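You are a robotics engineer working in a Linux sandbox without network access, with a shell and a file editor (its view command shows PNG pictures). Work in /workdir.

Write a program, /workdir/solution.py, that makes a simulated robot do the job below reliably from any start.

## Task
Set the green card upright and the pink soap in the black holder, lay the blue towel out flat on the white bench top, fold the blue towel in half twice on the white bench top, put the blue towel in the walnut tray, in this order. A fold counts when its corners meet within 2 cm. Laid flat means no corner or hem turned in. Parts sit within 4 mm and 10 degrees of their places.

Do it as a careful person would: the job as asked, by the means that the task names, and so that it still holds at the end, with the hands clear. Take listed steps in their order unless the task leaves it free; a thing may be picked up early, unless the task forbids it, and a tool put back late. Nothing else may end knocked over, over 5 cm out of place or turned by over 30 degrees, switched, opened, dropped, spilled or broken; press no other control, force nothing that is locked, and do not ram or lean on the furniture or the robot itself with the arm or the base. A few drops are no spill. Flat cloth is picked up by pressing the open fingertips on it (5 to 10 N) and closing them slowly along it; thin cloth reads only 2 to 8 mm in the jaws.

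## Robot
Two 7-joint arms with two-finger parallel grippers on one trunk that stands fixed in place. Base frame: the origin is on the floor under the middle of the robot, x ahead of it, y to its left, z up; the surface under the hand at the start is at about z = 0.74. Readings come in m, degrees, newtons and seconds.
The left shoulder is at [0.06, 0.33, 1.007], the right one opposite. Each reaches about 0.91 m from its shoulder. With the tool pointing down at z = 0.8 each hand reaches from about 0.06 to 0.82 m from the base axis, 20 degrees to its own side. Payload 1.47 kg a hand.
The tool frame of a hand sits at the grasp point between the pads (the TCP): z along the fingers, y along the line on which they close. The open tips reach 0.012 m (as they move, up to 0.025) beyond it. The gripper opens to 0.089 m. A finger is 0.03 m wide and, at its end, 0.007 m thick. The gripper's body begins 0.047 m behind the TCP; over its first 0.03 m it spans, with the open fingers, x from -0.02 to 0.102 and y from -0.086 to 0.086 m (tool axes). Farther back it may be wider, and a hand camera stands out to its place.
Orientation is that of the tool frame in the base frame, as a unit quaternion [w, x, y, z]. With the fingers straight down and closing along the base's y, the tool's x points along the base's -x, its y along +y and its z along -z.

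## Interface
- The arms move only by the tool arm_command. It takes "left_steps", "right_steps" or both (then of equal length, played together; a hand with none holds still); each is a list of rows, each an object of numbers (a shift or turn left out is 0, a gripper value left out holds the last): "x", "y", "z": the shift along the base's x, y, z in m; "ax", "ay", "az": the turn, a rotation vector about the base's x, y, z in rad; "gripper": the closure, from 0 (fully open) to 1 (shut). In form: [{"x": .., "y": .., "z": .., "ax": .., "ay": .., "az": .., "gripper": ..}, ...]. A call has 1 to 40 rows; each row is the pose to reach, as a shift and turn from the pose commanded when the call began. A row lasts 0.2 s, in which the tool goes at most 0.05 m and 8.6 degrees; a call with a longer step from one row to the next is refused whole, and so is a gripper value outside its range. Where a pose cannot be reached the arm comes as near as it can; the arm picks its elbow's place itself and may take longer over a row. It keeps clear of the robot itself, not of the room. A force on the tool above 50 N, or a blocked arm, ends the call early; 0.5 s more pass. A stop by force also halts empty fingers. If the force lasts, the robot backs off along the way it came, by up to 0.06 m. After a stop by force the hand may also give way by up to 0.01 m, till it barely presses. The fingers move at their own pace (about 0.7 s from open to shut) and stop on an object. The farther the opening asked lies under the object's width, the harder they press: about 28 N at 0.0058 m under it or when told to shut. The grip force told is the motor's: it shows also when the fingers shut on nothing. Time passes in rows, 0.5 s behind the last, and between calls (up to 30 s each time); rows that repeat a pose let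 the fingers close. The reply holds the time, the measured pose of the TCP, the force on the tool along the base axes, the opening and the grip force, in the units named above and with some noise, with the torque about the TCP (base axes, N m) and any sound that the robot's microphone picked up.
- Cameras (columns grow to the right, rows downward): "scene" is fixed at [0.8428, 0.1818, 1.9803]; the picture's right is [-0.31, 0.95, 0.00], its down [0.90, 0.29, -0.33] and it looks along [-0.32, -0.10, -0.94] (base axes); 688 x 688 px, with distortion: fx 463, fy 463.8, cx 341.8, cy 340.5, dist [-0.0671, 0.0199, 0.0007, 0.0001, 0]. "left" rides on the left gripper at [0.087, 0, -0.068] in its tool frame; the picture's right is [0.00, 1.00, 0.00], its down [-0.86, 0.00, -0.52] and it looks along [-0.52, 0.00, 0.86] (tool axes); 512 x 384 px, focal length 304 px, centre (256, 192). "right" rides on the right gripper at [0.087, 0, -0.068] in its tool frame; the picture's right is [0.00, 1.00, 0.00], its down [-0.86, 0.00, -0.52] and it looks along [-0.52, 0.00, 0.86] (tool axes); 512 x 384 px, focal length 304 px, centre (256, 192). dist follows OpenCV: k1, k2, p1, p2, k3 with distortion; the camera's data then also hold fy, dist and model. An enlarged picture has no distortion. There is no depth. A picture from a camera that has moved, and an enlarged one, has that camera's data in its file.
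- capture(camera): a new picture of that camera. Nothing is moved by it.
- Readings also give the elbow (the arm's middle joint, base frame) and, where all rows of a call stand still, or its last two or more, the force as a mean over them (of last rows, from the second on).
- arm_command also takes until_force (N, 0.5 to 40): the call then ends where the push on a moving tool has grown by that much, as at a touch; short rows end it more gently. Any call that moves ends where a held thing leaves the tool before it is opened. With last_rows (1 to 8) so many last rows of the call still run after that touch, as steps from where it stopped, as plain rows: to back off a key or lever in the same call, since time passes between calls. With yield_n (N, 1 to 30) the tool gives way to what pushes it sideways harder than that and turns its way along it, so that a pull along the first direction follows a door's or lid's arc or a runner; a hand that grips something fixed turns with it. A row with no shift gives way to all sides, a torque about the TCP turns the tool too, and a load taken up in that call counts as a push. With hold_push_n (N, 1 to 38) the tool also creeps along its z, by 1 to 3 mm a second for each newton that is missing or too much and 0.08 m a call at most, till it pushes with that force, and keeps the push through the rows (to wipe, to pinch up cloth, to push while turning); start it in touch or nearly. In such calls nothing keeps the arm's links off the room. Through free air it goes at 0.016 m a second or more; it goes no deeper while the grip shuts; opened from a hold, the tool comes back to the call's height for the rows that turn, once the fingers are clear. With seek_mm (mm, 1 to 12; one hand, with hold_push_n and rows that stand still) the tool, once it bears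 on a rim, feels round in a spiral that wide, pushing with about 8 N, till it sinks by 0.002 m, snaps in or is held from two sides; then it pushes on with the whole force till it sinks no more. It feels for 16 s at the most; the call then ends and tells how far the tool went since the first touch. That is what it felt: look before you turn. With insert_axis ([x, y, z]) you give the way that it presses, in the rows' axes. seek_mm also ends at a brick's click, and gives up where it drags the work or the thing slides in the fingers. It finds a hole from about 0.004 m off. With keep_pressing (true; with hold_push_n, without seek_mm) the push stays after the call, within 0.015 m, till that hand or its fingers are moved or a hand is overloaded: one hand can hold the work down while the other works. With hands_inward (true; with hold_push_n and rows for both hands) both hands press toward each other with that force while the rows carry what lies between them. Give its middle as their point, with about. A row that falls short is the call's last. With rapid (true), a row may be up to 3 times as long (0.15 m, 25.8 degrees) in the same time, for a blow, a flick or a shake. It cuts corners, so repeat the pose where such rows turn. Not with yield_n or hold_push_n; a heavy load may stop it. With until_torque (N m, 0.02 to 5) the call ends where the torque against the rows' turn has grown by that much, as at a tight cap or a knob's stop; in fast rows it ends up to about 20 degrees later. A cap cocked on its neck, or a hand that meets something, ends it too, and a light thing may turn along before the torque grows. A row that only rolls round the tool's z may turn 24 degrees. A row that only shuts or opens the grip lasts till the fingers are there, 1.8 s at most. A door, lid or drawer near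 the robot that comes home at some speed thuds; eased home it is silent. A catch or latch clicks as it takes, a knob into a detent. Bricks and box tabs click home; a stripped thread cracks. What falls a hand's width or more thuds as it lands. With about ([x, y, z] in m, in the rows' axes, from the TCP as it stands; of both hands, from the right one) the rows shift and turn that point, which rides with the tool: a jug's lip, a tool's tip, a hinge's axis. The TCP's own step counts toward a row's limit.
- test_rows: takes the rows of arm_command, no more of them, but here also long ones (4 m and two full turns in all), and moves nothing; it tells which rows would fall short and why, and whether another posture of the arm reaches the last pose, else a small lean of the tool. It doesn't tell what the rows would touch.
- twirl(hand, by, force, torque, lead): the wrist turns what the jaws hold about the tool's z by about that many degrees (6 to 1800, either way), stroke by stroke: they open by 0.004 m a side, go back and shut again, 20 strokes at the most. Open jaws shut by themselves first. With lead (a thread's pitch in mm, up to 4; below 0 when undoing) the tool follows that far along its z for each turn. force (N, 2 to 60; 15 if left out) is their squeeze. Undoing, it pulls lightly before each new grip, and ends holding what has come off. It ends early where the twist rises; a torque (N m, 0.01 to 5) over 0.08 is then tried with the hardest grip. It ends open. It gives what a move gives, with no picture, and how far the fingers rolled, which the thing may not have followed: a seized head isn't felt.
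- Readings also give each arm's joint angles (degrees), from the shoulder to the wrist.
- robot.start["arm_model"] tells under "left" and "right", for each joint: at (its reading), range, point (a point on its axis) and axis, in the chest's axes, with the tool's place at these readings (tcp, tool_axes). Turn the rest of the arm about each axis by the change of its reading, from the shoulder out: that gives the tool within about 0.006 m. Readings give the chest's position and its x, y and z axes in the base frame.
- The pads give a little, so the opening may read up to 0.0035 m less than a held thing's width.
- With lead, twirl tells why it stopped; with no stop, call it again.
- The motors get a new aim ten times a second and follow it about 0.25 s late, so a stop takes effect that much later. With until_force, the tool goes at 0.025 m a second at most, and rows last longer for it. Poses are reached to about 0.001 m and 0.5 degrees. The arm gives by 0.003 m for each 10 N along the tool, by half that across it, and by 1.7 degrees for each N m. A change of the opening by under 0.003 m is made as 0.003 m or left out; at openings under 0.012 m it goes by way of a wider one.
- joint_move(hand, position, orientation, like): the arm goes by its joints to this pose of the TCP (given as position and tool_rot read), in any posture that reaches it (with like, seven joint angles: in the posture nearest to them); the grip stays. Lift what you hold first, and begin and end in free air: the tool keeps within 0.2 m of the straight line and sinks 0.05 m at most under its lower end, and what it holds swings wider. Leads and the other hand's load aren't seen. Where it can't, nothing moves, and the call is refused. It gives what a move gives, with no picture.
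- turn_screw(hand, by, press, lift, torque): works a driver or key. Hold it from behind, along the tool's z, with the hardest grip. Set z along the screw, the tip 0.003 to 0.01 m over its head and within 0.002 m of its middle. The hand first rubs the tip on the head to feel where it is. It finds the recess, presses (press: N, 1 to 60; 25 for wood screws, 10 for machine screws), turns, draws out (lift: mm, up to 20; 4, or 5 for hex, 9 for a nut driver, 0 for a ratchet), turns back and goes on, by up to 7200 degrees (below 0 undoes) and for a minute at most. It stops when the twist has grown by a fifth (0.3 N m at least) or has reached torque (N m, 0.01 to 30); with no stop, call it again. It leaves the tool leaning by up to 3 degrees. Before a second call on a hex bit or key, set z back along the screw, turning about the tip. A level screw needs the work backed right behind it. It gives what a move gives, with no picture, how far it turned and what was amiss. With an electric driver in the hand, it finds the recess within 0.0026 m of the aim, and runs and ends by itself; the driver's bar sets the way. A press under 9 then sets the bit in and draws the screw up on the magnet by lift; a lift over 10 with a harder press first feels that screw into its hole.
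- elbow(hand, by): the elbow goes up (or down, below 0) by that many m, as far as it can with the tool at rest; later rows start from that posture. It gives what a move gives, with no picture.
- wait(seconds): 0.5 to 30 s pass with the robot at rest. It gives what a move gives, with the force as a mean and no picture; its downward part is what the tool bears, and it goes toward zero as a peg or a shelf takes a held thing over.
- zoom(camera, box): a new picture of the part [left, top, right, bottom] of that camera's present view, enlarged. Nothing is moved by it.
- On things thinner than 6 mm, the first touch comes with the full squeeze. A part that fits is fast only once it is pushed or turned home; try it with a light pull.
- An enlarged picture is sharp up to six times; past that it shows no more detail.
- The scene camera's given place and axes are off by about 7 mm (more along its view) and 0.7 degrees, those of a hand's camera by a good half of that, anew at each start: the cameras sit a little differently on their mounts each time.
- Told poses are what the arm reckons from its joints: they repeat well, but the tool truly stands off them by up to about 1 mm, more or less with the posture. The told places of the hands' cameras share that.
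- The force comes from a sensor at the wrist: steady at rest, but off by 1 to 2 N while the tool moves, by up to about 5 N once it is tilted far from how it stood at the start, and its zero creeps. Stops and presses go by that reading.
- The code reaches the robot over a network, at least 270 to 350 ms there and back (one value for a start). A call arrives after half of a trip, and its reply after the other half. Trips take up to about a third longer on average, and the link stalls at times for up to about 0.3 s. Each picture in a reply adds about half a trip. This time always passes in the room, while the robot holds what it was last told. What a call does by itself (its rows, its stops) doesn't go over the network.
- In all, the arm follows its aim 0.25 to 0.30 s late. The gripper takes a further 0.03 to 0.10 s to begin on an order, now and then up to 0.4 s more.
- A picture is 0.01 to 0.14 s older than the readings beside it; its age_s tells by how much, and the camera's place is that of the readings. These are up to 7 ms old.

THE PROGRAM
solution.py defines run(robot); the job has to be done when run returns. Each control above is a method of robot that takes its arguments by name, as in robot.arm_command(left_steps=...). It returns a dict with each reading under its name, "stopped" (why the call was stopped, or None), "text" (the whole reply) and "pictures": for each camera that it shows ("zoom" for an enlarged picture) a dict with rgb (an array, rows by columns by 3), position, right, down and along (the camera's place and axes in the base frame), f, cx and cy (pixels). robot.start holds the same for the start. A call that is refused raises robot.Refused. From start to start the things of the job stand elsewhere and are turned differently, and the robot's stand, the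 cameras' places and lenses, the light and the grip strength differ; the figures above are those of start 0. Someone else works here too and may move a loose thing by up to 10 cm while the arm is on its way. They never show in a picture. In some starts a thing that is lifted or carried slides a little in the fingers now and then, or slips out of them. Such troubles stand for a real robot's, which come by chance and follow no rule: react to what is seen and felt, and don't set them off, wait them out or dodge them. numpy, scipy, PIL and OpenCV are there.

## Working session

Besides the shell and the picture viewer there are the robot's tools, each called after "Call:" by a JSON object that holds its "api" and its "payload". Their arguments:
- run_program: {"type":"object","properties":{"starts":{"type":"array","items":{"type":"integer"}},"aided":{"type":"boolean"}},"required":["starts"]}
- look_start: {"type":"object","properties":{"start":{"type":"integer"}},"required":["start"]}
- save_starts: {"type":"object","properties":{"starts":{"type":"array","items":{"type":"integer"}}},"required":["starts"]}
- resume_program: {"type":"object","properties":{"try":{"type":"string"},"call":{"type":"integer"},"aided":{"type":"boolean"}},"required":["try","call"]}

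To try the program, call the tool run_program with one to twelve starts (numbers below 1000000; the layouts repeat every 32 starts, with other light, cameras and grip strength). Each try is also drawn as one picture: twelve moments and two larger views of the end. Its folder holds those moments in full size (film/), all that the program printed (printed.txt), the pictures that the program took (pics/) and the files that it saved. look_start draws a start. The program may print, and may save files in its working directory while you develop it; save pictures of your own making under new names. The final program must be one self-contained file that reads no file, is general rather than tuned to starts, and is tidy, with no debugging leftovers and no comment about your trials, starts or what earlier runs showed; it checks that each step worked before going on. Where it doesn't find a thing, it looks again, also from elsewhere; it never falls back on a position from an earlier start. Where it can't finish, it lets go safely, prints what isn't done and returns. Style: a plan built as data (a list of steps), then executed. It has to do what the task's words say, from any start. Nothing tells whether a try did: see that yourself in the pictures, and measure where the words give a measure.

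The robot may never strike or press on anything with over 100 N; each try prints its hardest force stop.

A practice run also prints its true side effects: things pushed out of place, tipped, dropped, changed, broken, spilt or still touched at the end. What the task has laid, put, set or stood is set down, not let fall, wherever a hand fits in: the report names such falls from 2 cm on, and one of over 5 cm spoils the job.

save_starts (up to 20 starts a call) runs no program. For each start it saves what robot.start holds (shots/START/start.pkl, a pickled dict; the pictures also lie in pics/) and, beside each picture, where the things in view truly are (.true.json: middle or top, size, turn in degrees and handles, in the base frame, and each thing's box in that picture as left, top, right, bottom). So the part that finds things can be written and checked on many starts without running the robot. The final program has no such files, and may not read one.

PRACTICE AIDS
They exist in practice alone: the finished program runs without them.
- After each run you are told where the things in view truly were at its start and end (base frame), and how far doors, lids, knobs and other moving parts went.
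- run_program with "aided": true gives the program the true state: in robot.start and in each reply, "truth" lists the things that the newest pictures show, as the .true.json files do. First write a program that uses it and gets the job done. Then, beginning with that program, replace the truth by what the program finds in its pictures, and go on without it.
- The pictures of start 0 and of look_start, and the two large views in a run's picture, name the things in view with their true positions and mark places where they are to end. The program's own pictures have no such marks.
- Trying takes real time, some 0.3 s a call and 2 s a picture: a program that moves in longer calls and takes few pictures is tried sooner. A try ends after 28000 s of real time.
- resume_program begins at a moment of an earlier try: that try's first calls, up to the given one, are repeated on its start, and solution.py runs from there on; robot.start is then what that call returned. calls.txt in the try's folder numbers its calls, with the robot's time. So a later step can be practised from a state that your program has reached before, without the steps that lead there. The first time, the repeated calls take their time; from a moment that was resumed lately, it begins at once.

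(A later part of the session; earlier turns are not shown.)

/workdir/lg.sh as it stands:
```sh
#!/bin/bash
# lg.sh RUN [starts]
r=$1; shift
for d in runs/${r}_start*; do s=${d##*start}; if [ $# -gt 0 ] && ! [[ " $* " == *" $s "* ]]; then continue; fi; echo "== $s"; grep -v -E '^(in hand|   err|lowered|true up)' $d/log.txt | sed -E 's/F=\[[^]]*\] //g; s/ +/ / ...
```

Call:
{"api": "run_program", "payload": {"starts": [177,179,184,185,186,187,188,190,191,161,165,169], "aided": true}}

```text
start 177: the program ran to its end; ended at 1082 s after 461 calls; force stops 0; side effects: none; picture: runs/140_start177/film.png
truly, at the start (base frame, m): black holder middle [0.427, 0.129, 0.755], turned 91.0 degrees; green card middle [0.69, 0.288, 0.783], turned -106.0 degrees; pink soap middle [0.619, 0.417, 0.749], turned -104.0 degrees; blue towel middle [0.513, -0.044, 0.761], its own corners [[0.445, -0.05, 0.743], [0.545, -0.146, 0.743], [0.576, 0.073, 0.743], [0.379, -0.024, 0.753]], 28% lying open; white bench top top [0.679, -0.05, 0.74], turned -90.0 degrees; tray top [0.62, -0.426, 0.745], turned -72.0 degrees
truly, at the end (base frame, m): black holder middle [0.427, 0.129, 0.755], turned 91.0 degrees; green card middle [0.395, 0.128, 0.791], turned 92.0 degrees; pink soap middle [0.444, 0.129, 0.765], turned -89.0 degrees; blue towel middle [0.554, -0.148, 0.752], its own corners [[0.658, -0.076, 0.75], [0.662, -0.072, 0.756], [0.663, -0.09, 0.762], [0.658, -0.074, 0.743]], 26% lying open; white bench top top [0.679, -0.05, 0.74], turned -90.0 degrees; tray top [0.62, -0.426, 0.745], turned -72.0 degrees; walnut tray middle [0.62, -0.426, 0.752], turned -72.0 degrees

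start 179: the program ran to its end; ended at 963 s after 401 calls; force stops 0; side effects: none; picture: runs/140_start179/film.png
truly, at the start (base frame, m): black holder middle [0.349, 0.172, 0.755], turned 97.0 degrees; green card middle [0.537, 0.246, 0.783], turned -70.0 degrees; pink soap middle [0.294, 0.28, 0.749], turned -130.0 degrees; blue towel middle [0.483, -0.047, 0.759], its own corners [[0.4, -0.048, 0.743], [0.506, -0.157, 0.743], [0.606, 0.088, 0.744], [0.353, -0.033, 0.76]], 34% lying open; white bench top top [0.529, -0.1, 0.74], turned -90.0 degrees; tray top [0.5, -0.456, 0.745], turned -65.0 degrees; cream card middle [0.577, 0.26, 0.783], turned -70.0 degrees; oak card rack middle [0.577, 0.26, 0.751], turned -70.0 degrees; red card middle [0.616, 0.275, 0.783], turned -70.0 degrees; walnut tray middle [0.5, -0.456, 0.752], turned -65.0 degrees
truly, at the end (base frame, m): black holder middle [0.349, 0.172, 0.755], turned 97.0 degrees; green card middle [0.319, 0.168, 0.791], turned -83.0 degrees; pink soap middle [0.367, 0.175, 0.765], turned 97.0 degrees; blue towel middle [0.556, -0.087, 0.743], its own corners [[0.762, 0.082, 0.745], [0.798, -0.206, 0.749], [0.354, -0.261, 0.747], [0.317, 0.035, 0.743]], 100% lying open; white bench top top [0.529, -0.1, 0.74], turned -90.0 degrees; tray top [0.5, -0.456, 0.745], turned -65.0 degrees; walnut tray middle [0.5, -0.456, 0.752], turned -65.0 degrees; cream card middle [0.576, 0.26, 0.783], turned -69.0 degrees

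start 184: the program ran to its end; ended at 1100 s after 462 calls; force stops 0; side effects: none; picture: runs/140_start184/film.png
truly, at the start (base frame, m): black holder middle [0.505, 0.269, 0.755], turned 174.0 degrees; green card middle [0.727, 0.242, 0.783], turned -117.0 degrees; pink soap middle [0.506, 0.405, 0.749], turned -17.0 degrees; blue towel middle [0.512, -0.02, 0.76], its own corners [[0.454, -0.028, 0.743], [0.549, -0.124, 0.743], [0.598, 0.132, 0.744], [0.386, -0.033, 0.766]], 29% lying open; white bench top top [0.679, -0.05, 0.74], turned -90.0 degrees; tray top [0.602, -0.275, 0.745], turned -81.0 degrees; walnut tray middle [0.602, -0.275, 0.752], turned -81.0 degrees
truly, at the end (base frame, m): black holder middle [0.505, 0.269, 0.755], turned 174.0 degrees; green card middle [0.501, 0.239, 0.791], turned 174.0 degrees; pink soap middle [0.506, 0.287, 0.765], turned -6.0 degrees; blue towel middle [0.564, -0.048, 0.743], its own corners [[0.777, -0.189, 0.756], [0.788, 0.098, 0.743], [0.357, 0.106, 0.746], [0.336, -0.189, 0.747]], 100% lying open; white bench top top [0.679, -0.05, 0.74], turned -90.0 degrees; tray top [0.608, -0.318, 0.745], turned -82.0 degrees

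start 185: the program ran to its end; ended at 415 s after 199 calls; force stops 0; side effects: none; picture: runs/140_start185/film.png
truly, at the start (base frame, m): black holder middle [0.454, 0.364, 0.755], turned 7.0 degrees; green card middle [0.608, 0.286, 0.783], turned -75.0 degrees; pink soap middle [0.418, 0.2, 0.749], turned -164.0 degrees; blue towel middle [0.457, 0.03, 0.761], its own corners [[0.387, 0.034, 0.743], [0.47, -0.077, 0.743], [0.591, 0.126, 0.743], [0.344, 0.035, 0.766]], 28% lying open; white bench top top [0.629, 0.0, 0.74], turned -90.0 degrees; tray top [0.563, -0.332, 0.745], turned -75.0 degrees
truly, at the end (base frame, m): black holder middle [0.454, 0.364, 0.755], turned 7.0 degrees; green card middle [0.45, 0.396, 0.791], turned 7.0 degrees; pink soap middle [0.457, 0.346, 0.765], turned -173.0 degrees; blue towel middle [0.563, -0.323, 0.758], its own corners [[0.655, -0.235, 0.748], [0.658, -0.246, 0.765], [0.657, -0.236, 0.759], [0.65, -0.239, 0.754]], 26% lying open; white bench top top [0.629, 0.0, 0.74], turned -90.0 degrees; tray top [0.563, -0.332, 0.745], turned -75.0 degrees; walnut tray middle [0.563, -0.332, 0.752], turned -75.0 degrees

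start 186: the program ran to its end; ended at 975 s after 486 calls; force stops 0; side effects: none; picture: runs/140_start186/film.png
truly, at the start (base frame, m): black holder middle [0.272, 0.344, 0.755], turned -125.0 degrees; green card middle [0.482, 0.345, 0.783], turned -84.0 degrees; pink soap middle [0.355, 0.216, 0.749], turned 73.0 degrees; blue towel middle [0.373, 0.06, 0.76], its own corners [[0.299, 0.037, 0.743], [0.429, -0.033, 0.743], [0.457, 0.213, 0.743], [0.255, 0.036, 0.776]], 29% lying open; white bench top top [0.529, 0.0, 0.74], turned -90.0 degrees; tray top [0.425, -0.247, 0.745], turned -89.0 degrees; cream card middle [0.524, 0.349, 0.783], turned -84.0 degrees; red card middle [0.566, 0.354, 0.783], turned -84.0 degrees; oak card rack middle [0.524, 0.349, 0.751], turned -84.0 degrees; box of nitrile gloves middle [0.779, 0.54, 0.773], turned -86.0 degrees; walnut tray middle [0.425, -0.247, 0.752], turned -89.0 degrees
truly, at the end (base frame, m): black holder middle [0.272, 0.344, 0.755], turned -125.0 degrees; green card middle [0.298, 0.325, 0.791], turned 54.0 degrees; pink soap middle [0.355, 0.216, 0.749], turned 73.0 degrees; blue towel middle [0.373, 0.06, 0.76], its own corners [[0.299, 0.037, 0.743], [0.429, -0.033, 0.743], [0.457, 0.213, 0.743], [0.255, 0.036, 0.776]], 29% lying open; white bench top top [0.529, 0.0, 0.74], turned -90.0 degrees; tray top [0.425, -0.247, 0.745], turned -89.0 degrees; cream card middle [0.523, 0.349, 0.783], turned -84.0 degrees; oak card rack middle [0.524, 0.349, 0.751], turned -84.0 degrees; red card middle [0.565, 0.354, 0.783], turned -84.0 degrees; walnut tray middle [0.425, -0.247, 0.752], turned -89.0 degrees
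trouble: the pink soap does not stay in view
trouble: the pink soap does not stay in view
trouble: the pink soap does not stay in view
trouble: the pink soap does not stay in view
trouble: the pink soap does not stay in view
trouble: the pink soap does not stay in view
trouble: the pink soap does not stay in view
trouble: the pink soap does not stay in view
trouble: the pink soap does not stay in view
trouble: the pink soap does not stay in view
trouble: the pink soap does not stay in view
trouble: the pink soap does not stay in view

start 187: the program ran to its end; ended at 991 s after 416 calls; force stops 0; side effects: none; picture: runs/140_start187/film.png
truly, at the start (base frame, m): black holder middle [0.493, 0.039, 0.755], turned -142.0 degrees; green card middle [0.659, 0.065, 0.783], turned -106.0 degrees; pink soap middle [0.637, 0.24, 0.749], turned 127.0 degrees; blue towel middle [0.501, -0.195, 0.762], its own corners [[0.436, -0.199, 0.743], [0.527, -0.3, 0.743], [0.613, -0.07, 0.743], [0.386, -0.203, 0.759]], 29% lying open; white bench top top [0.679, -0.25, 0.74], turned -90.0 degrees; tray top [0.608, -0.556, 0.745], turned -92.0 degrees; walnut tray middle [0.608, -0.556, 0.752], turned -92.0 degrees
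truly, at the end (base frame, m): black holder middle [0.493, 0.039, 0.755], turned -142.0 degrees; green card middle [0.511, 0.016, 0.791], turned 38.0 degrees; pink soap middle [0.482, 0.054, 0.765], turned -142.0 degrees; blue towel middle [0.567, -0.235, 0.746], its own corners [[0.757, -0.104, 0.745], [0.779, -0.365, 0.743], [0.333, -0.348, 0.743], [0.455, -0.101, 0.745]], 80% lying open; white bench top top [0.679, -0.25, 0.74], turned -90.0 degrees; tray top [0.608, -0.556, 0.745], turned -92.0 degrees; walnut tray middle [0.608, -0.556, 0.752], turned -92.0 degrees

start 188: the program ran to its end; ended at 550 s after 249 calls; force stops 0; side effects: none; picture: runs/140_start188/film.png
truly, at the start (base frame, m): black holder middle [0.33, 0.63, 0.755], turned -164.0 degrees; green card middle [0.618, 0.417, 0.783], turned -80.0 degrees; pink soap middle [0.328, 0.456, 0.749], turned -151.0 degrees; blue towel middle [0.526, 0.264, 0.761], its own corners [[0.454, 0.259, 0.743], [0.55, 0.158, 0.743], [0.652, 0.382, 0.765], [0.399, 0.282, 0.766]], 29% lying open; white bench top top [0.579, 0.2, 0.74], turned -90.0 degrees; tray top [0.505, -0.193, 0.745], turned -91.0 degrees; walnut tray middle [0.505, -0.193, 0.752], turned -91.0 degrees
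truly, at the end (base frame, m): black holder middle [0.33, 0.629, 0.755], turned -164.0 degrees; green card middle [0.338, 0.598, 0.791], turned 15.0 degrees; pink soap middle [0.326, 0.646, 0.765], turned 16.0 degrees; blue towel middle [0.513, -0.184, 0.758], its own corners [[0.626, -0.126, 0.754], [0.626, -0.119, 0.764], [0.625, -0.132, 0.77], [0.62, -0.125, 0.748]], 26% lying open; white bench top top [0.579, 0.2, 0.74], turned -90.0 degrees; tray top [0.505, -0.193, 0.745], turned -91.0 degrees; cream card middle [0.659, 0.424, 0.783], turned -80.0 degrees

start 190: the program ran to its end; ended at 963 s after 652 calls; force stops 0; side effects: none; picture: runs/140_start190/film.png
truly, at the start (base frame, m): black holder middle [0.601, 0.288, 0.755], turned 0.0 degrees; green card middle [0.702, 0.144, 0.783], turned -77.0 degrees; pink soap middle [0.624, 0.086, 0.749], turned 96.0 degrees; blue towel middle [0.632, -0.125, 0.76], its own corners [[0.55, -0.134, 0.743], [0.67, -0.222, 0.743], [0.744, 0.018, 0.744], [0.517, -0.14, 0.77]], 29% lying open; white bench top top [0.779, -0.15, 0.74], turned -90.0 degrees; tray top [0.691, -0.532, 0.745], turned -66.0 degrees; walnut tray middle [0.691, -0.532, 0.752], turned -66.0 degrees
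truly, at the end (base frame, m): black holder middle [0.601, 0.288, 0.755], turned 0.0 degrees; green card middle [0.602, 0.321, 0.791], turned 0.0 degrees; pink soap middle [0.602, 0.27, 0.765], turned 0.0 degrees; blue towel middle [0.578, -0.014, 0.755], its own corners [[0.69, -0.001, 0.766], [0.68, 0.059, 0.743], [0.682, 0.058, 0.749], [0.69, -0.003, 0.773]], 24% lying open; white bench top top [0.779, -0.15, 0.74], turned -90.0 degrees; tray top [0.691, -0.532, 0.745], turned -66.0 degrees; cream card middle [0.742, 0.153, 0.783], turned -76.0 degrees; oak card rack middle [0.742, 0.153, 0.751], turned -76.0 degrees; red card middle [0.783, 0.163, 0.783], turned -76.0 degrees
m of the towel could be taken
trouble: the left hand cannot rise
trouble: the left hand cannot rise
trouble: no short hem of the towel could be taken
trouble: the left hand cannot rise
trouble: the left hand cannot rise
trouble: no short hem of the towel could be taken
trouble: the left hand cannot rise
trouble: the left hand cannot rise
trouble: no short hem of the towel could be taken
trouble: the left hand cannot rise
trouble: the left hand cannot rise
trouble: no short hem of the towel could be taken
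trouble: the left hand cannot rise
trouble: the left hand cannot rise
trouble: no short hem of the towel could be taken
trouble: the left hand cannot rise
trouble: the left hand cannot rise
trouble: no short hem of the towel could be taken
trouble: the left hand cannot rise
trouble: the left hand cannot rise
trouble: no short hem of the towel could be taken
trouble: the left hand cannot rise
trouble: the left hand cannot rise
trouble: no short hem of the towel could be taken
trouble: the left hand cannot rise
trouble: the left hand cannot rise
trouble: no short hem of the towel could be taken
trouble: the left hand cannot rise
trouble: the left hand cannot rise
trouble: no short hem of the towel could be taken
trouble: the left hand cannot rise
trouble: the left hand cannot rise
trouble: no short hem of the towel could be taken
trouble: the left hand cannot rise
trouble: the left hand cannot rise
trouble: no short hem of the towel could be taken
trouble: the left hand cannot rise
trouble: the left hand cannot rise
trouble: no short hem of the towel could be taken
trouble: the left hand cannot rise
trouble: the left hand cannot rise
trouble: no short hem of the towel could be taken
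trouble: the left hand cannot rise
trouble: the left hand cannot rise
trouble: no short hem of the towel could be taken
trouble: the left hand cannot rise
trouble: the left hand cannot rise
trouble: no short hem of the towel could be taken
trouble: the left hand cannot rise
trouble: the left hand cannot rise
trouble: no short hem of the towel could be taken
trouble: the left hand cannot rise
trouble: the left hand cannot rise
trouble: no short hem of the towel could be taken
trouble: the left hand cannot rise
trouble: the left hand cannot rise
trouble: no short hem of the towel could be taken
trouble: the left hand cannot rise
trouble: the left hand cannot rise
trouble: no short hem of the towel could be taken
trouble: the left hand cannot rise
trouble: the left hand cannot rise

start 191: the program ran to its end; ended at 980 s after 408 calls; force stops 0; side effects: none; picture: runs/140_start191/film.png
truly, at the start (base frame, m): black holder middle [0.376, 0.593, 0.755], turned -54.0 degrees; green card middle [0.626, 0.545, 0.783], turned -60.0 degrees; pink soap middle [0.5, 0.671, 0.749], turned -103.0 degrees; blue towel middle [0.408, 0.348, 0.759], its own corners [[0.341, 0.325, 0.743], [0.453, 0.243, 0.743], [0.521, 0.493, 0.743], [0.29, 0.342, 0.761]], 32% lying open; white bench top top [0.579, 0.3, 0.74], turned -90.0 degrees; tray top [0.476, -0.048, 0.745], turned -83.0 degrees; walnut tray middle [0.476, -0.048, 0.752], turned -83.0 degrees; cream card middle [0.662, 0.565, 0.783], turned -60.0 degrees; oak card rack middle [0.663, 0.565, 0.751], turned -60.0 degrees; red card middle [0.699, 0.586, 0.783], turned -60.0 degrees
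truly, at the end (base frame, m): black holder middle [0.376, 0.593, 0.755], turned -54.0 degrees; green card middle [0.403, 0.611, 0.791], turned 126.0 degrees; pink soap middle [0.363, 0.583, 0.765], turned -54.0 degrees; blue towel middle [0.55, 0.281, 0.747], its own corners [[0.435, 0.403, 0.75], [0.339, 0.409, 0.746], [0.777, 0.369, 0.743], [0.66, 0.107, 0.743]], 62% lying open; white bench top top [0.579, 0.3, 0.74], turned -90.0 degrees; tray top [0.476, -0.048, 0.745], turned -83.0 degrees; cream card middle [0.662, 0.565, 0.783], turned -60.0 degrees
trouble: the top layer of the towel is not smooth

start 161: the program ran to its end; ended at 443 s after 221 calls; force stops 0; side effects: none; picture: runs/140_start161/film.png
truly, at the start (base frame, m): black holder middle [0.336, 0.272, 0.755], turned 38.0 degrees; green card middle [0.522, 0.369, 0.783], turned -124.0 degrees; pink soap middle [0.322, 0.44, 0.749], turned 140.0 degrees; blue towel middle [0.432, 0.089, 0.759], its own corners [[0.373, 0.058, 0.743], [0.498, 0.002, 0.743], [0.502, 0.258, 0.743], [0.304, 0.058, 0.758]], 32% lying open; white bench top top [0.579, 0.05, 0.74], turned -90.0 degrees; tray top [0.486, -0.336, 0.745], turned -113.0 degrees; cream card middle [0.556, 0.346, 0.783], turned -124.0 degrees; red card middle [0.591, 0.322, 0.783], turned -124.0 degrees; oak card rack middle [0.556, 0.346, 0.751], turned -124.0 degrees; walnut tray middle [0.486, -0.336, 0.752], turned -113.0 degrees
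truly, at the end (base frame, m): black holder middle [0.336, 0.272, 0.755], turned 37.0 degrees; green card middle [0.315, 0.296, 0.791], turned -143.0 degrees; pink soap middle [0.346, 0.258, 0.765], turned 37.0 degrees; blue towel middle [0.483, -0.339, 0.759], its own corners [[0.609, -0.322, 0.771], [0.597, -0.323, 0.748], [0.6, -0.324, 0.753], [0.614, -0.308, 0.765]], 27% lying open; white bench top top [0.579, 0.05, 0.74], turned -90.0 degrees; tray top [0.486, -0.336, 0.745], turned -113.0 degrees; walnut tray middle [0.486, -0.336, 0.752], turned -113.0 degrees; cream card middle [0.556, 0.346, 0.783], turned -124.0 degrees; oak card rack middle [0.556, 0.346, 0.751], turned -124.0 degrees; red card middle [0.591, 0.322, 0.783], turned -124.0 degrees
trouble: the pink soap is not in the hand

start 165: the program ran to its end; ended at 964 s after 424 calls; force stops 0; side effects: none; picture: runs/140_start165/film.png
truly, at the start (base frame, m): black holder middle [0.378, 0.298, 0.755], turned 55.0 degrees; green card middle [0.508, 0.414, 0.783], turned -103.0 degrees; pink soap middle [0.405, 0.423, 0.749], turned -99.0 degrees; blue towel middle [0.479, 0.009, 0.759], its own corners [[0.418, -0.01, 0.743], [0.527, -0.092, 0.743], [0.576, 0.16, 0.744], [0.36, 0.003, 0.758]], 32% lying open; white bench top top [0.629, 0.0, 0.74], turned -90.0 degrees; tray top [0.528, -0.333, 0.745], turned -70.0 degrees; cream card middle [0.548, 0.405, 0.783], turned -103.0 degrees; red card middle [0.589, 0.395, 0.783], turned -103.0 degrees; oak card rack middle [0.548, 0.405, 0.751], turned -103.0 degrees
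truly, at the end (base frame, m): black holder middle [0.378, 0.298, 0.755], turned 55.0 degrees; green card middle [0.353, 0.316, 0.791], turned -125.0 degrees; pink soap middle [0.393, 0.287, 0.765], turned -125.0 degrees; blue towel middle [0.728, -0.051, 0.755], its own corners [[0.631, -0.039, 0.762], [0.674, -0.19, 0.743], [0.61, -0.131, 0.744], [0.641, -0.06, 0.758]], 29% lying open; white bench top top [0.629, 0.0, 0.74], turned -90.0 degrees; tray top [0.528, -0.333, 0.745], turned -70.0 degrees; cream card middle [0.549, 0.405, 0.783], turned -104.0 degrees; oak card rack middle [0.549, 0.405, 0.751], turned -104.0 degrees; red card middle [0.588, 0.395, 0.783], turned -104.0 degrees; walnut tray middle [0.528, -0.333, 0.752], turned -70.0 degrees

start 169: the program ran to its end; ended at 1027 s after 452 calls; force stops 0; side effects: none; picture: runs/140_start169/film.png
truly, at the start (base frame, m): black holder middle [0.455, 0.616, 0.755], turned -88.0 degrees; green card middle [0.721, 0.648, 0.783], turned -125.0 degrees; pink soap middle [0.482, 0.729, 0.749], turned -147.0 degrees; blue towel middle [0.595, 0.305, 0.762], its own corners [[0.529, 0.284, 0.743], [0.642, 0.208, 0.743], [0.679, 0.441, 0.743], [0.498, 0.257, 0.777]], 27% lying open; white bench top top [0.679, 0.3, 0.74], turned -90.0 degrees; tray top [0.526, -0.005, 0.745], turned -98.0 degrees; walnut tray middle [0.526, -0.005, 0.752], turned -98.0 degrees; cream card middle [0.755, 0.624, 0.783], turned -125.0 degrees
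truly, at the end (base frame, m): black holder middle [0.455, 0.616, 0.755], turned -88.0 degrees; green card middle [0.487, 0.617, 0.791], turned -89.0 degrees; pink soap middle [0.437, 0.617, 0.765], turned -88.0 degrees; blue towel middle [0.518, 0.208, 0.753], its own corners [[0.638, 0.255, 0.761], [0.637, 0.253, 0.751], [0.637, 0.254, 0.743], [0.636, 0.241, 0.762]], 26% lying open; white bench top top [0.679, 0.3, 0.74], turned -90.0 degrees; tray top [0.506, -0.03, 0.745], turned -96.0 degrees
```

```bash
cd /workdir; cat lg2.sh; for s in 177 179 184 187 191 165 169 190 185 188 161; do echo "== $s"; grep -E "STEP [3-6]|FAILED (fold|put)|TROUBLE|GAP|overhang|skew|sides|plain" runs/140_start$s/log.txt | awk '{k=$0; sub(/^\[[0-9]+ rt[0-9]+\] CK [0-9]+ /,"",k); if (k ~ /^STEP 3/ && last3) next; last3=(k ~ /^STEP 3/); print}' | cut -c1-170 | head -60; done
```

```text
#!/bin/bash
F='survey|close|pinched|again|HELD|raised|TRAIL|plain|tray gap|flat site|in hand|TEXT|load |seated'
W=${W:-175} ./lg.sh "$@" | grep -v -E "$F" | sed -E 's/np.float64//g; s/stopped in row [0-9]+ //; s/\((left|right) hand\): the force on the tool changed by as mu[ch]* *//; s/ rt[0-9]+//; s/ l: p=.*//' | uniq
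== 177
[129 rt95] CK 66 STEP 3 lay the blue towel out flat
[362 rt516] CK 151 STEP 4 fold the blue towel in half
  skew [0.  3.2] [-1.7 -0.5] [0.  3.2]
  sides [296.9 217.3 292.2 217.7] filled 1.035 yaw 8 [ 0.536 -0.117]
  plain True
[404 rt582] CK 172 STEP 5 fold the blue towel in half again
  overhang [ 0.  20.1] [-3.5  4.1] [ 0.  18.5]
  sides [139.9 221.5 153.8 217.3] filled 1.078 yaw 10 [ 0.519 -0.032]
  plain True
  GAP 20.1 TRUE 21.8 kept base err [-3, 1] top err [-1, 0] outer err [-3, 0] [[0, -1], [-2, 21], [-6, 6]]
FAILED fold the blue towel in half again
  sides [141.6 222.6 154.1 219.3] filled 1.077 yaw 10 [ 0.517 -0.032]
  plain True
[458 rt638] CK 199 STEP 3 lay the blue towel out flat
[632 rt918] CK 263 STEP 4 fold the blue towel in half
  skew [0. 0.] [-1.5 -0.7] [0.  1.6]
  sides [296.5 215.5 296.5 219.5] filled 1.031 yaw 7 [ 0.526 -0.104]
  plain True
[674 rt979] CK 284 STEP 5 fold the blue towel in half again
  overhang [ 0.  20.6] [-4.1  5.3] [ 0.  20.6]
  sides [142.1 220.2 158.5 215. ] filled 1.092 yaw 6 [ 0.514 -0.013]
  plain True
  GAP 20.6 TRUE 24.3 kept base err [0, 0] top err [-1, 0] outer err [-1, -1] [[1, -3], [-1, 21], [-1, 3]]
FAILED fold the blue towel in half again
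  sides [144.7 219.8 158.2 217.2] filled 1.092 yaw 6 [ 0.513 -0.014]
  plain True
[730 rt1042] CK 311 STEP 3 lay the blue towel out flat
[850 rt1242] CK 355 STEP 4 fold the blue towel in half
  skew [0. 0.] [-1.2 -1.2] [0.6 0. ]
  sides [295.4 217.4 291.1 219.7] filled 1.028 yaw 5 [ 0.526 -0.105]
  plain True
[896 rt1313] CK 376 STEP 5 fold the blue towel in half again
  overhang [0.7 0. ] [ -9.  -18.6] [0.7 0. ]
  GAP 24.4 TRUE 21.2 kept base err [1, 0] top err [-2, -2] outer err [-1, 0] [[0, -2], [3, -2], [-5, -21]]
  GAP 19.8 TRUE 20.2 kept base err [1, -1] top err [0, 0] outer err [0, -1] [[0, -2], [2, -1], [-4, -20]]
  GAP 19.4 TRUE 20.0 kept base err [2, -2] top err [0, -1] outer err [0, -2] [[0, -2], [2, -1], [-2, -20]]
  GAP 21.6 TRUE 20.0 kept base err [1, 1] top err [-1, -2] outer err [0, 0] [[0, -1], [3, 1], [0, -19]]
  GAP 20.3 TRUE 19.0 kept base err [0, 1] top err [-1, -1] outer err [-1, 0] [[0, -1], [4, 1], [4, -18]]
  GAP 20.1 TRUE 19.0 kept base err [0, 1] top err [-1, -1] outer err [-1, 0] [[0, -1], [4, 1], [4, -18]]
  GAP 18.9 TRUE 18.0 kept base err [0, 2] top err [0, 0] outer err [-1, 0] [[0, -2], [4, 2], [5, -16]]
  sides [140.1 209.4 149.3 216.6] filled 1.066 yaw 1 [ 0.552 -0.148]
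  plain True
FAILED fold the blue towel in half again
  sides [141.  210.9 148.6 219.7] filled 1.067 yaw 1 [ 0.55 -0.15]
  plain True
[1078 rt1532] CK 461 STEP 3 lay the blue towel out flat
== 179
[142 rt110] CK 70 STEP 3 lay the blue towel out flat
[307 rt430] CK 133 STEP 4 fold the blue towel in half
  skew [-71.5  -0.4] [-74.5  -3.4] [0.  1.1]
  sides [291.2 205.5 290.4 215.1] filled 1.034 yaw 10 [ 0.532 -0.095]
  plain False
FAILED fold the blue towel in half
[348 rt499] CK 153 STEP 3 lay the blue towel out flat
[649 rt1056] CK 269 STEP 4 fold the blue towel in half
  skew [0. 0.] [-1.1 -0.2] [0.6 0.9]
  sides [290.3 216.7 286.6 214.1] filled 1.034 yaw 5 [ 0.526 -0.085]
  plain True
[690 rt1124] CK 290 STEP 5 fold the blue towel in half again
  overhang [ 0.  30.3] [-14.8  11.5] [ 0.  30.3]
FAILED fold the blue towel in half again
  sides [139.4 215.1 162.2 217.1] filled 1.082 yaw 4 [0.511 0.007]
  plain True
[732 rt1178] CK 312 STEP 3 lay the blue towel out flat
[961 rt1562] CK 401 STEP 4 fold the blue towel in half
== 184
[122 rt92] CK 65 STEP 3 lay the blue towel out flat
[317 rt413] CK 138 STEP 4 fold the blue towel in half
  skew [ 0.  -0.5] [-1.3 -3.5] [0. 0.]
  sides [297.1 219.  292.7 220.4] filled 1.031 yaw -0 [ 0.51  -0.011]
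  plain True
[362 rt490] CK 161 STEP 5 fold the blue towel in half again
  overhang [ 2.  10.3] [ -7.9 -11.8] [ 2.  10.1]
  GAP 22.4 TRUE 21.0 kept base err [0, -1] top err [-1, -1] outer err [0, 0] [[2, -1], [-5, 9], [-6, -12]]
  GAP 19.8 TRUE 20.1 kept base err [-1, 0] top err [0, 0] outer err [0, -1] [[1, -1], [-7, 11], [-5, -9]]
  GAP 19.6 TRUE 18.4 kept base err [-1, 2] top err [0, 0] outer err [0, 0] [[1, -1], [-8, 12], [-5, -6]]
  GAP 18.9 TRUE 17.5 kept base err [-1, 4] top err [0, -2] outer err [0, -1] [[2, 1], [-4, 16], [-2, -2]]
  GAP 19.3 TRUE 18.7 kept base err [-2, 7] top err [-1, -2] outer err [1, -1] [[2, 2], [-4, 18], [0, 2]]
  GAP 18.6 TRUE 18.7 kept base err [-2, 7] top err [-1, -2] outer err [1, -1] [[2, 2], [-4, 18], [0, 2]]
  GAP 19.6 TRUE 18.0 kept base err [-2, 7] top err [0, -1] outer err [1, 0] [[2, 1], [-5, 17], [-1, 2]]
  sides [137.9 210.5 151.1 219.2] filled 1.081 yaw 7 [ 0.523 -0.064]
  plain True
FAILED fold the blue towel in half again
  sides [137.9 212.6 153.4 221.2] filled 1.078 yaw 7 [ 0.521 -0.063]
  plain True
[535 rt700] CK 240 STEP 3 lay the blue towel out flat
[706 rt969] CK 300 STEP 4 fold the blue towel in half
  skew [0. 0.] [-1.  -2.9] [0.2 0. ]
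  sides [297.8 218.6 294.1 218.3] filled 1.028 yaw 1 [ 0.52  -0.007]
  plain True
[748 rt1032] CK 323 STEP 5 fold the blue towel in half again
  overhang [2.3 6.3] [ -4.6 -12.3] [2.3 6.3]
  GAP 20.1 TRUE 17.1 kept base err [-2, 0] top err [0, -1] outer err [0, 1] [[0, -1], [-5, 5], [-4, -12]]
  GAP 21.6 TRUE 19.4 kept base err [-4, 1] top err [-1, -1] outer err [0, 1] [[0, 0], [-5, 6], [-2, -13]]
  GAP 22.2 TRUE 21.2 kept base err [-6, -1] top err [-2, -2] outer err [-3, -1] [[0, 0], [-4, 6], [3, -14]]
  GAP 23.8 TRUE 21.2 kept base err [-5, -1] top err [-1, -2] outer err [-3, 0] [[0, 0], [-4, 6], [3, -14]]
  GAP 23.2 TRUE 21.9 kept base err [-5, 2] top err [-1, -1] outer err [-2, -1] [[0, 1], [-6, 9], [3, -11]]
  sides [141.4 211.6 150.9 213.5] filled 1.076 yaw 5 [ 0.518 -0.084]
  plain True
FAILED fold the blue towel in half again
  sides [141.5 213.6 151.1 215.2] filled 1.081 yaw 5 [ 0.516 -0.083]
  plain True
[896 rt1198] CK 392 STEP 3 lay the blue towel out flat
[1098 rt1519] CK 462 STEP 4 fold the blue towel in half
== 187
[134 rt100] CK 65 STEP 3 lay the blue towel out flat
[255 rt301] CK 114 STEP 4 fold the blue towel in half
  skew [ 6.5 -1.5] [ 6.1 -4.5] [6.5 0. ]
  sides [292.  217.5 289.6 215.1] filled 1.024 yaw -1 [ 0.516 -0.213]
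  plain True
[294 rt366] CK 135 STEP 5 fold the blue towel in half again
  overhang [ 6.5 25.8] [-5.4  9.9] [ 0.  25.1]
  sides [146.1 215.8 158.2 207.9] filled 1.081 yaw -2 [ 0.517 -0.119]
  plain True
  GAP 26.1 TRUE 29.3 kept base err [-5, 1] top err [-2, -1] outer err [-4, -1] [[5, -1], [0, 28], [2, 10]]
FAILED fold the blue towel in half again
  sides [148.1 216.1 158.7 209.8] filled 1.079 yaw -2 [ 0.518 -0.118]
  plain True
[356 rt439] CK 163 STEP 3 lay the blue towel out flat
[557 rt819] CK 238 STEP 4 fold the blue towel in half
  skew [ 0.  -3.2] [ 0.5 -6.2] [1.5 0. ]
  sides [291.5 216.9 287.9 216.4] filled 1.023 yaw -2 [ 0.52  -0.215]
  plain True
[597 rt877] CK 259 STEP 5 fold the blue towel in half again
  overhang [ 0.  20.6] [-1.8 -2.5] [ 0.  19.1]
  sides [147.5 215.2 155.6 194.6] filled 1.113 yaw -3 [ 0.531 -0.125]
  plain False
FAILED fold the blue towel in half again
  sides [147.5 217.1 156.4 196.2] filled 1.116 yaw -3 [ 0.531 -0.124]
  plain False
[650 rt960] CK 290 STEP 3 lay the blue towel out flat
== 191
[141 rt106] CK 69 STEP 3 lay the blue towel out flat
[298 rt396] CK 128 STEP 4 fold the blue towel in half
  skew [ 0.  -3.2] [-2.6 -6.2] [0. 0.]
  sides [292.9 215.7 290.6 217.4] filled 1.028 yaw -7 [0.529 0.29 ]
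  plain True
[339 rt462] CK 149 STEP 5 fold the blue towel in half again
  overhang [1.1 2.1] [ -2.2 -53.4] [1.1 0.5]
TROUBLE the top layer of the towel is not smooth
  sides [122.  218.2 128.3 215.5] filled 1.080 yaw -8 [0.538 0.371]
  plain False
FAILED fold the blue towel in half again
  sides [124.1 217.  130.1 217.4] filled 1.078 yaw -8 [0.537 0.372]
  plain False
[389 rt525] CK 177 STEP 3 lay the blue towel out flat
[664 rt1001] CK 280 STEP 4 fold the blue towel in half
  skew [0. 0.] [-1.8 -2.7] [0. 0.]
  sides [293.6 213.6 288.9 216. ] filled 1.043 yaw -13 [0.536 0.295]
  plain True
[706 rt1062] CK 301 STEP 5 fold the blue towel in half again
  overhang [ 0. 28.] [-10.5  11.5] [ 0. 28.]
  sides [138.5 218.5 161.5 218.7] filled 1.087 yaw -12 [0.553 0.384]
  plain True
FAILED fold the blue towel in half again
  sides [141.8 220.7 162.5 217. ] filled 1.086 yaw -12 [0.552 0.386]
  plain True
[747 rt1119] CK 324 STEP 3 lay the blue towel out flat
== 165
[146 rt110] CK 79 STEP 3 lay the blue towel out flat
[352 rt464] CK 155 STEP 4 fold the blue towel in half
  skew [7.9 2.5] [ 6.3 -1.4] [7.9 2.5]
  sides [298.1 216.8 290.3 218.7] filled 1.028 yaw 0 [0.522 0.019]
  plain True
[391 rt523] CK 177 STEP 5 fold the blue towel in half again
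  overhang [ 7.9 23.6] [-9.8  2.6] [ 0.  22.4]
  sides [144.1 215.7 158.4 219.8] filled 1.066 yaw 1 [0.518 0.107]
  plain True
  GAP 24.6 TRUE 21.1 kept base err [-4, -6] top err [-3, -2] outer err [-4, -1] [[8, -2], [6, 19], [3, -1]]
FAILED fold the blue towel in half again
  sides [144.7 217.4 161.2 220.1] filled 1.066 yaw 0 [0.517 0.11 ]
  plain True
[444 rt592] CK 204 STEP 3 lay the blue towel out flat
[603 rt867] CK 263 STEP 4 fold the blue towel in half
  skew [ 4.2 -1.9] [ 2.8 -4.9] [4.2 1.5]
  sides [296.6 217.8 293.8 216.5] filled 1.029 yaw 0 [0.518 0.015]
  plain True
[641 rt922] CK 285 STEP 5 fold the blue towel in half again
  overhang [ 5.2 14.1] [-7.8 -9.3] [ 1.  13.1]
  GAP 24.7 TRUE 24.1 kept base err [-4, -7] top err [-1, -2] outer err [-2, -1] [[3, -6], [-4, 8], [-3, -16]]
  GAP 20.6 TRUE 20.1 kept base err [-5, -7] top err [-2, -1] outer err [-1, -1] [[2, -6], [-4, 8], [-4, -12]]
  GAP 21.1 TRUE 19.2 kept base err [-4, -4] top err [-1, -2] outer err [-2, -1] [[3, -5], [-5, 10], [-4, -9]]
  GAP 25.0 TRUE 25.0 kept base err [-5, -3] top err [-2, -2] outer err [-1, -2] [[2, -5], [-4, 14], [-1, -11]]
  GAP 22.6 TRUE 22.1 kept base err [-6, 0] top err [0, -2] outer err [0, -2] [[3, -3], [-3, 16], [1, -6]]
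  GAP 21.6 TRUE 22.1 kept base err [-12, 0] top err [-1, -1] outer err [-6, -2] [[3, -3], [-3, 16], [1, -6]]
  GAP 22.1 TRUE 20.1 kept base err [-5, -1] top err [0, -2] outer err [1, -1] [[2, -4], [-4, 15], [0, -4]]
  GAP 22.4 TRUE 21.1 kept base err [-5, 0] top err [0, -1] outer err [0, -2] [[4, -3], [-5, 16], [1, -2]]
  GAP 22.5 TRUE 22.2 kept base err [-4, 0] top err [0, -3] outer err [0, -3] [[4, -3], [-7, 17], [2, -1]]
  sides [139.2 210.5 149.3 216.6] filled 1.077 yaw 19 [ 0.533 -0.048]
  plain True
FAILED fold the blue towel in half again
  sides [140.3 212.7 150.6 216.9] filled 1.078 yaw 19 [ 0.532 -0.046]
  plain True
[826 rt1151] CK 373 STEP 3 lay the blue towel out flat
== 169
[124 rt92] CK 65 STEP 3 lay the blue towel out flat
[446 rt636] CK 186 STEP 4 fold the blue towel in half
  skew [-0.6 -3.1] [-3.6 -6.1] [0.  0.6]
  sides [292.5 217.6 288.8 215.2] filled 1.027 yaw -9 [0.534 0.278]
  plain True
[486 rt700] CK 208 STEP 5 fold the blue towel in half again
  overhang [ 0.6 20.9] [-2.3  2.7] [ 0.  19.3]
  sides [136.9 215.2 153.9 210.5] filled 1.110 yaw -9 [0.549 0.363]
  plain True
  GAP 20.9 TRUE 19.6 kept base err [-2, -5] top err [-2, -2] outer err [-2, -1] [[-3, -2], [-1, 17], [1, 1]]
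FAILED fold the blue towel in half again
  sides [138.8 215.  153.7 214. ] filled 1.110 yaw -9 [0.549 0.361]
  plain True
[538 rt759] CK 236 STEP 3 lay the blue towel out flat
[664 rt951] CK 284 STEP 4 fold the blue towel in half
  skew [0. 0.] [-0.1 -1.9] [1.4 0.5]
  sides [292.9 217.4 288.9 215.5] filled 1.024 yaw -7 [0.528 0.28 ]
  plain True
[709 rt1025] CK 306 STEP 5 fold the blue towel in half again
  overhang [ 1.1 16.5] [-9.5 -2.9] [ 1.1 16.5]
  sides [137.7 214.9 156.8 208.8] filled 1.074 yaw -5 [0.532 0.361]
  plain True
  GAP 19.9 TRUE 20.4 kept base err [-7, 1] top err [-1, 0] outer err [-8, 0] [[2, 0], [-5, 18], [-8, -3]]
FAILED fold the blue towel in half again
  sides [139.2 215.9 156.  211.6] filled 1.077 yaw -5 [0.532 0.36 ]
  plain True
[763 rt1086] CK 334 STEP 3 lay the blue towel out flat
[872 rt1272] CK 374 STEP 4 fold the blue towel in half
  skew [ 2.1 -1.7] [ 0.8 -4.7] [2.1 0. ]
  sides [293.  216.4 290.9 215.6] filled 1.027 yaw -11 [0.532 0.275]
  plain True
[912 rt1329] CK 396 STEP 5 fold the blue towel in half again
  overhang [2.4 4.8] [ -5.1 -17.1] [0.3 4. ]
  GAP 19.7 TRUE 18.7 kept base err [-2, -3] top err [-3, -20] outer err [0, 0] [[0, -2], [-1, -16], [1, 2]]
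  GAP 17.1 TRUE 16.3 kept base err [-3, -3] top err [-2, -1] outer err [-1, 0] [[-1, -1], [1, 2], [1, -14]]
  GAP 15.6 TRUE 14.1 kept base err [-6, -3] top err [-2, -1] outer err [-2, 0] [[0, -1], [1, 1], [2, -13]]
  sides [135.9 210.1 139.9 215.2] filled 1.087 yaw -12 [0.513 0.211]
  plain True
[1025 rt1463] CK 452 STEP 6 put the blue towel in the walnut t
== 190
TROUBLE stopped in row 6 (left hand): the held thing left the tool; the commanded pose is now the measured one
TROUBLE stopped in row 6 (left hand): the held thing left the tool; the commanded pose is now the measured one
[177 rt131] CK 84 STEP 3 lay the blue towel out flat
[297 rt338] CK 128 STEP 4 fold the blue towel in half
  skew [0. 0.] [ 0.9 -1.9] [1.  1.2]
  sides [293.5 219.7 291.  219.5] filled 1.026 yaw 5 [ 0.583 -0.101]
  plain True
[335 rt404] CK 149 STEP 5 fold the blue towel in half again
  overhang [1.1 0. ] [ -37.  -108.2] [1.1 0. ]
TROUBLE the left hand cannot rise
TROUBLE the left hand cannot rise
TROUBLE the left hand cannot rise
FAILED fold the blue towel in half again
TROUBLE the left hand cannot rise
TROUBLE the left hand cannot rise
[392 rt504] CK 176 STEP 3 lay the blue towel out flat
TROUBLE no short hem of the towel could be taken
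TROUBLE the left hand cannot rise
TROUBLE the left hand cannot rise
[408 rt514] CK 190 STEP 3 lay the blue towel out flat
TROUBLE no short hem of the towel could be taken
TROUBLE the left hand cannot rise
TROUBLE the left hand cannot rise
[424 rt525] CK 204 STEP 3 lay the blue towel out flat
TROUBLE no short hem of the towel could be taken
TROUBLE the left hand cannot rise
TROUBLE the left hand cannot rise
[441 rt537] CK 218 STEP 3 lay the blue towel out flat
TROUBLE no short hem of the towel could be taken
TROUBLE the left hand cannot rise
TROUBLE the left hand cannot rise
[458 rt548] CK 232 STEP 3 lay the blue towel out flat
TROUBLE no short hem of the towel could be taken
TROUBLE the left hand cannot rise
TROUBLE the left hand cannot rise
[474 rt559] CK 246 STEP 3 lay the blue towel out flat
TROUBLE no short hem of the towel could be taken
TROUBLE the left hand cannot rise
TROUBLE the left hand cannot rise
[491 rt570] CK 260 STEP 3 lay the blue towel out flat
TROUBLE no short hem of the towel could be taken
TROUBLE the left hand cannot rise
TROUBLE the left hand cannot rise
[507 rt583] CK 274 STEP 3 lay the blue towel out flat
TROUBLE no short hem of the towel could be taken
TROUBLE the left hand cannot rise
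TROUBLE the left hand cannot rise
[524 rt597] CK 288 STEP 3 lay the blue towel out flat
TROUBLE no short hem of the towel could be taken
TROUBLE the left hand cannot rise
TROUBLE the left hand cannot rise
[541 rt608] CK 302 STEP 3 lay the blue towel out flat
TROUBLE no short hem of the towel could be taken
TROUBLE the left hand cannot rise
TROUBLE the left hand cannot rise
[558 rt618] CK 316 STEP 3 lay the blue towel out flat
TROUBLE no short hem of the towel could be taken
TROUBLE the left hand cannot rise
TROUBLE the left hand cannot rise
[575 rt629] CK 330 STEP 3 lay the blue towel out flat
== 185
[111 rt87] CK 63 STEP 3 lay the blue towel out flat
[268 rt368] CK 126 STEP 4 fold the blue towel in half
  skew [-7.3  0. ] [-10.3  -1.3] [0. 0.]
  sides [295.3 215.8 291.7 214.2] filled 1.038 yaw -1 [0.522 0.013]
  plain True
[312 rt445] CK 148 STEP 5 fold the blue towel in half again
  overhang [7.3 7.2] [-8.3 -6.9] [0.  7.2]
  GAP 15.3 TRUE 16.0 kept base err [-6, -4] top err [-2, 0] outer err [1, -1] [[-8, 0], [-3, 4], [-3, -12]]
  sides [138.2 217.4 148.9 215.9] filled 1.083 yaw -0 [0.523 0.086]
  plain True
[362 rt518] CK 173 STEP 6 put the blue towel in the walnut t
  GAP 12.8 TRUE 11.4 kept base err [-7, -7] top err [0, -1] outer err [0, 0] [[-6, -3], [2, -1], [1, -11]]
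  sides [137.7 216.7 147.5 213.5] filled 1.071 yaw 10 [ 0.561 -0.321]
  plain True
  GAP 12.8 TRUE 11.4 kept base err [-7, -7] top err [-1, -1] outer err [0, 1] [[-6, -3], [2, -1], [1, -11]]
== 188
[128 rt99] CK 68 STEP 3 lay the blue towel out flat
[306 rt403] CK 135 STEP 4 fold the blue towel in half
  skew [ 4.5 -0.9] [ 3.2 -3.9] [4.5 0.3]
  sides [292.7 219.8 288.8 213.8] filled 1.019 yaw -7 [0.532 0.125]
  plain True
[346 rt469] CK 156 STEP 5 fold the blue towel in half again
  overhang [4.5 6.2] [ -6.6 -12.5] [0.  5.7]
  GAP 19.9 TRUE 19.2 kept base err [0, -5] top err [-1, -2] outer err [1, -1] [[3, -2], [2, 2], [1, -17]]
  GAP 19.5 TRUE 18.4 kept base err [-2, -3] top err [-1, -3] outer err [1, -2] [[3, 0], [2, 4], [2, -14]]
  GAP 18.7 TRUE 17.5 kept base err [-2, -3] top err [0, -2] outer err [1, -1] [[4, -1], [3, 4], [4, -14]]
  GAP 17.4 TRUE 17.5 kept base err [-2, -4] top err [-1, -1] outer err [1, -1] [[4, -1], [3, 4], [4, -14]]
  GAP 17.3 TRUE 16.1 kept base err [-1, -2] top err [1, -2] outer err [2, -1] [[4, 0], [3, 5], [5, -11]]
  sides [137.5 211.8 146.2 217.5] filled 1.083 yaw -13 [0.521 0.06 ]
  plain True
[495 rt642] CK 223 STEP 6 put the blue towel in the walnut t
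  GAP 14.0 TRUE 13.0 kept base err [-3, 0] top err [-1, -1] outer err [0, 0] [[6, -1], [6, 6], [6, -7]]
  sides [135.1 212.3 146.  215.6] filled 1.088 yaw -4 [ 0.514 -0.177]
  plain True
  GAP 14.2 TRUE 13.0 kept base err [-3, -1] top err [-1, -2] outer err [0, -1] [[6, -1], [6, 6], [6, -7]]
== 161
TROUBLE the pink soap is not in the hand
[162 rt141] CK 94 STEP 3 lay the blue towel out flat
[259 rt289] CK 132 STEP 4 fold the blue towel in half
  skew [ 0.  -1.5] [-2.4 -4.5] [0.  0.2]
  sides [296.  222.9 292.3 219.1] filled 1.026 yaw -1 [0.522 0.011]
  plain True
[302 rt364] CK 154 STEP 5 fold the blue towel in half again
  overhang [ 0.  15.6] [-3.3 -1.1] [ 0.  14.9]
  GAP 17.9 TRUE 17.0 kept base err [1, -3] top err [-1, -2] outer err [-1, -1] [[-1, -2], [2, 14], [1, -3]]
  GAP 15.6 TRUE 17.5 kept base err [1, -2] top err [-1, -2] outer err [-3, -1] [[-1, -2], [4, 15], [5, 1]]
  sides [149.8 213.1 150.1 215.6] filled 1.063 yaw -7 [0.523 0.021]
  plain True
[387 rt487] CK 194 STEP 6 put the blue towel in the walnut t
  GAP 15.9 TRUE 22.7 kept base err [4, 5] top err [-1, 0] outer err [-3, 0] [[3, 0], [9, 21], [10, 6]]
  sides [156.4 218.6 153.5 197.9] filled 1.077 yaw -26 [ 0.488 -0.335]
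  plain True
  GAP 16.0 TRUE 22.7 kept base err [4, 5] top err [-2, -1] outer err [-3, 0] [[3, 0], [9, 21], [10, 6]]
```

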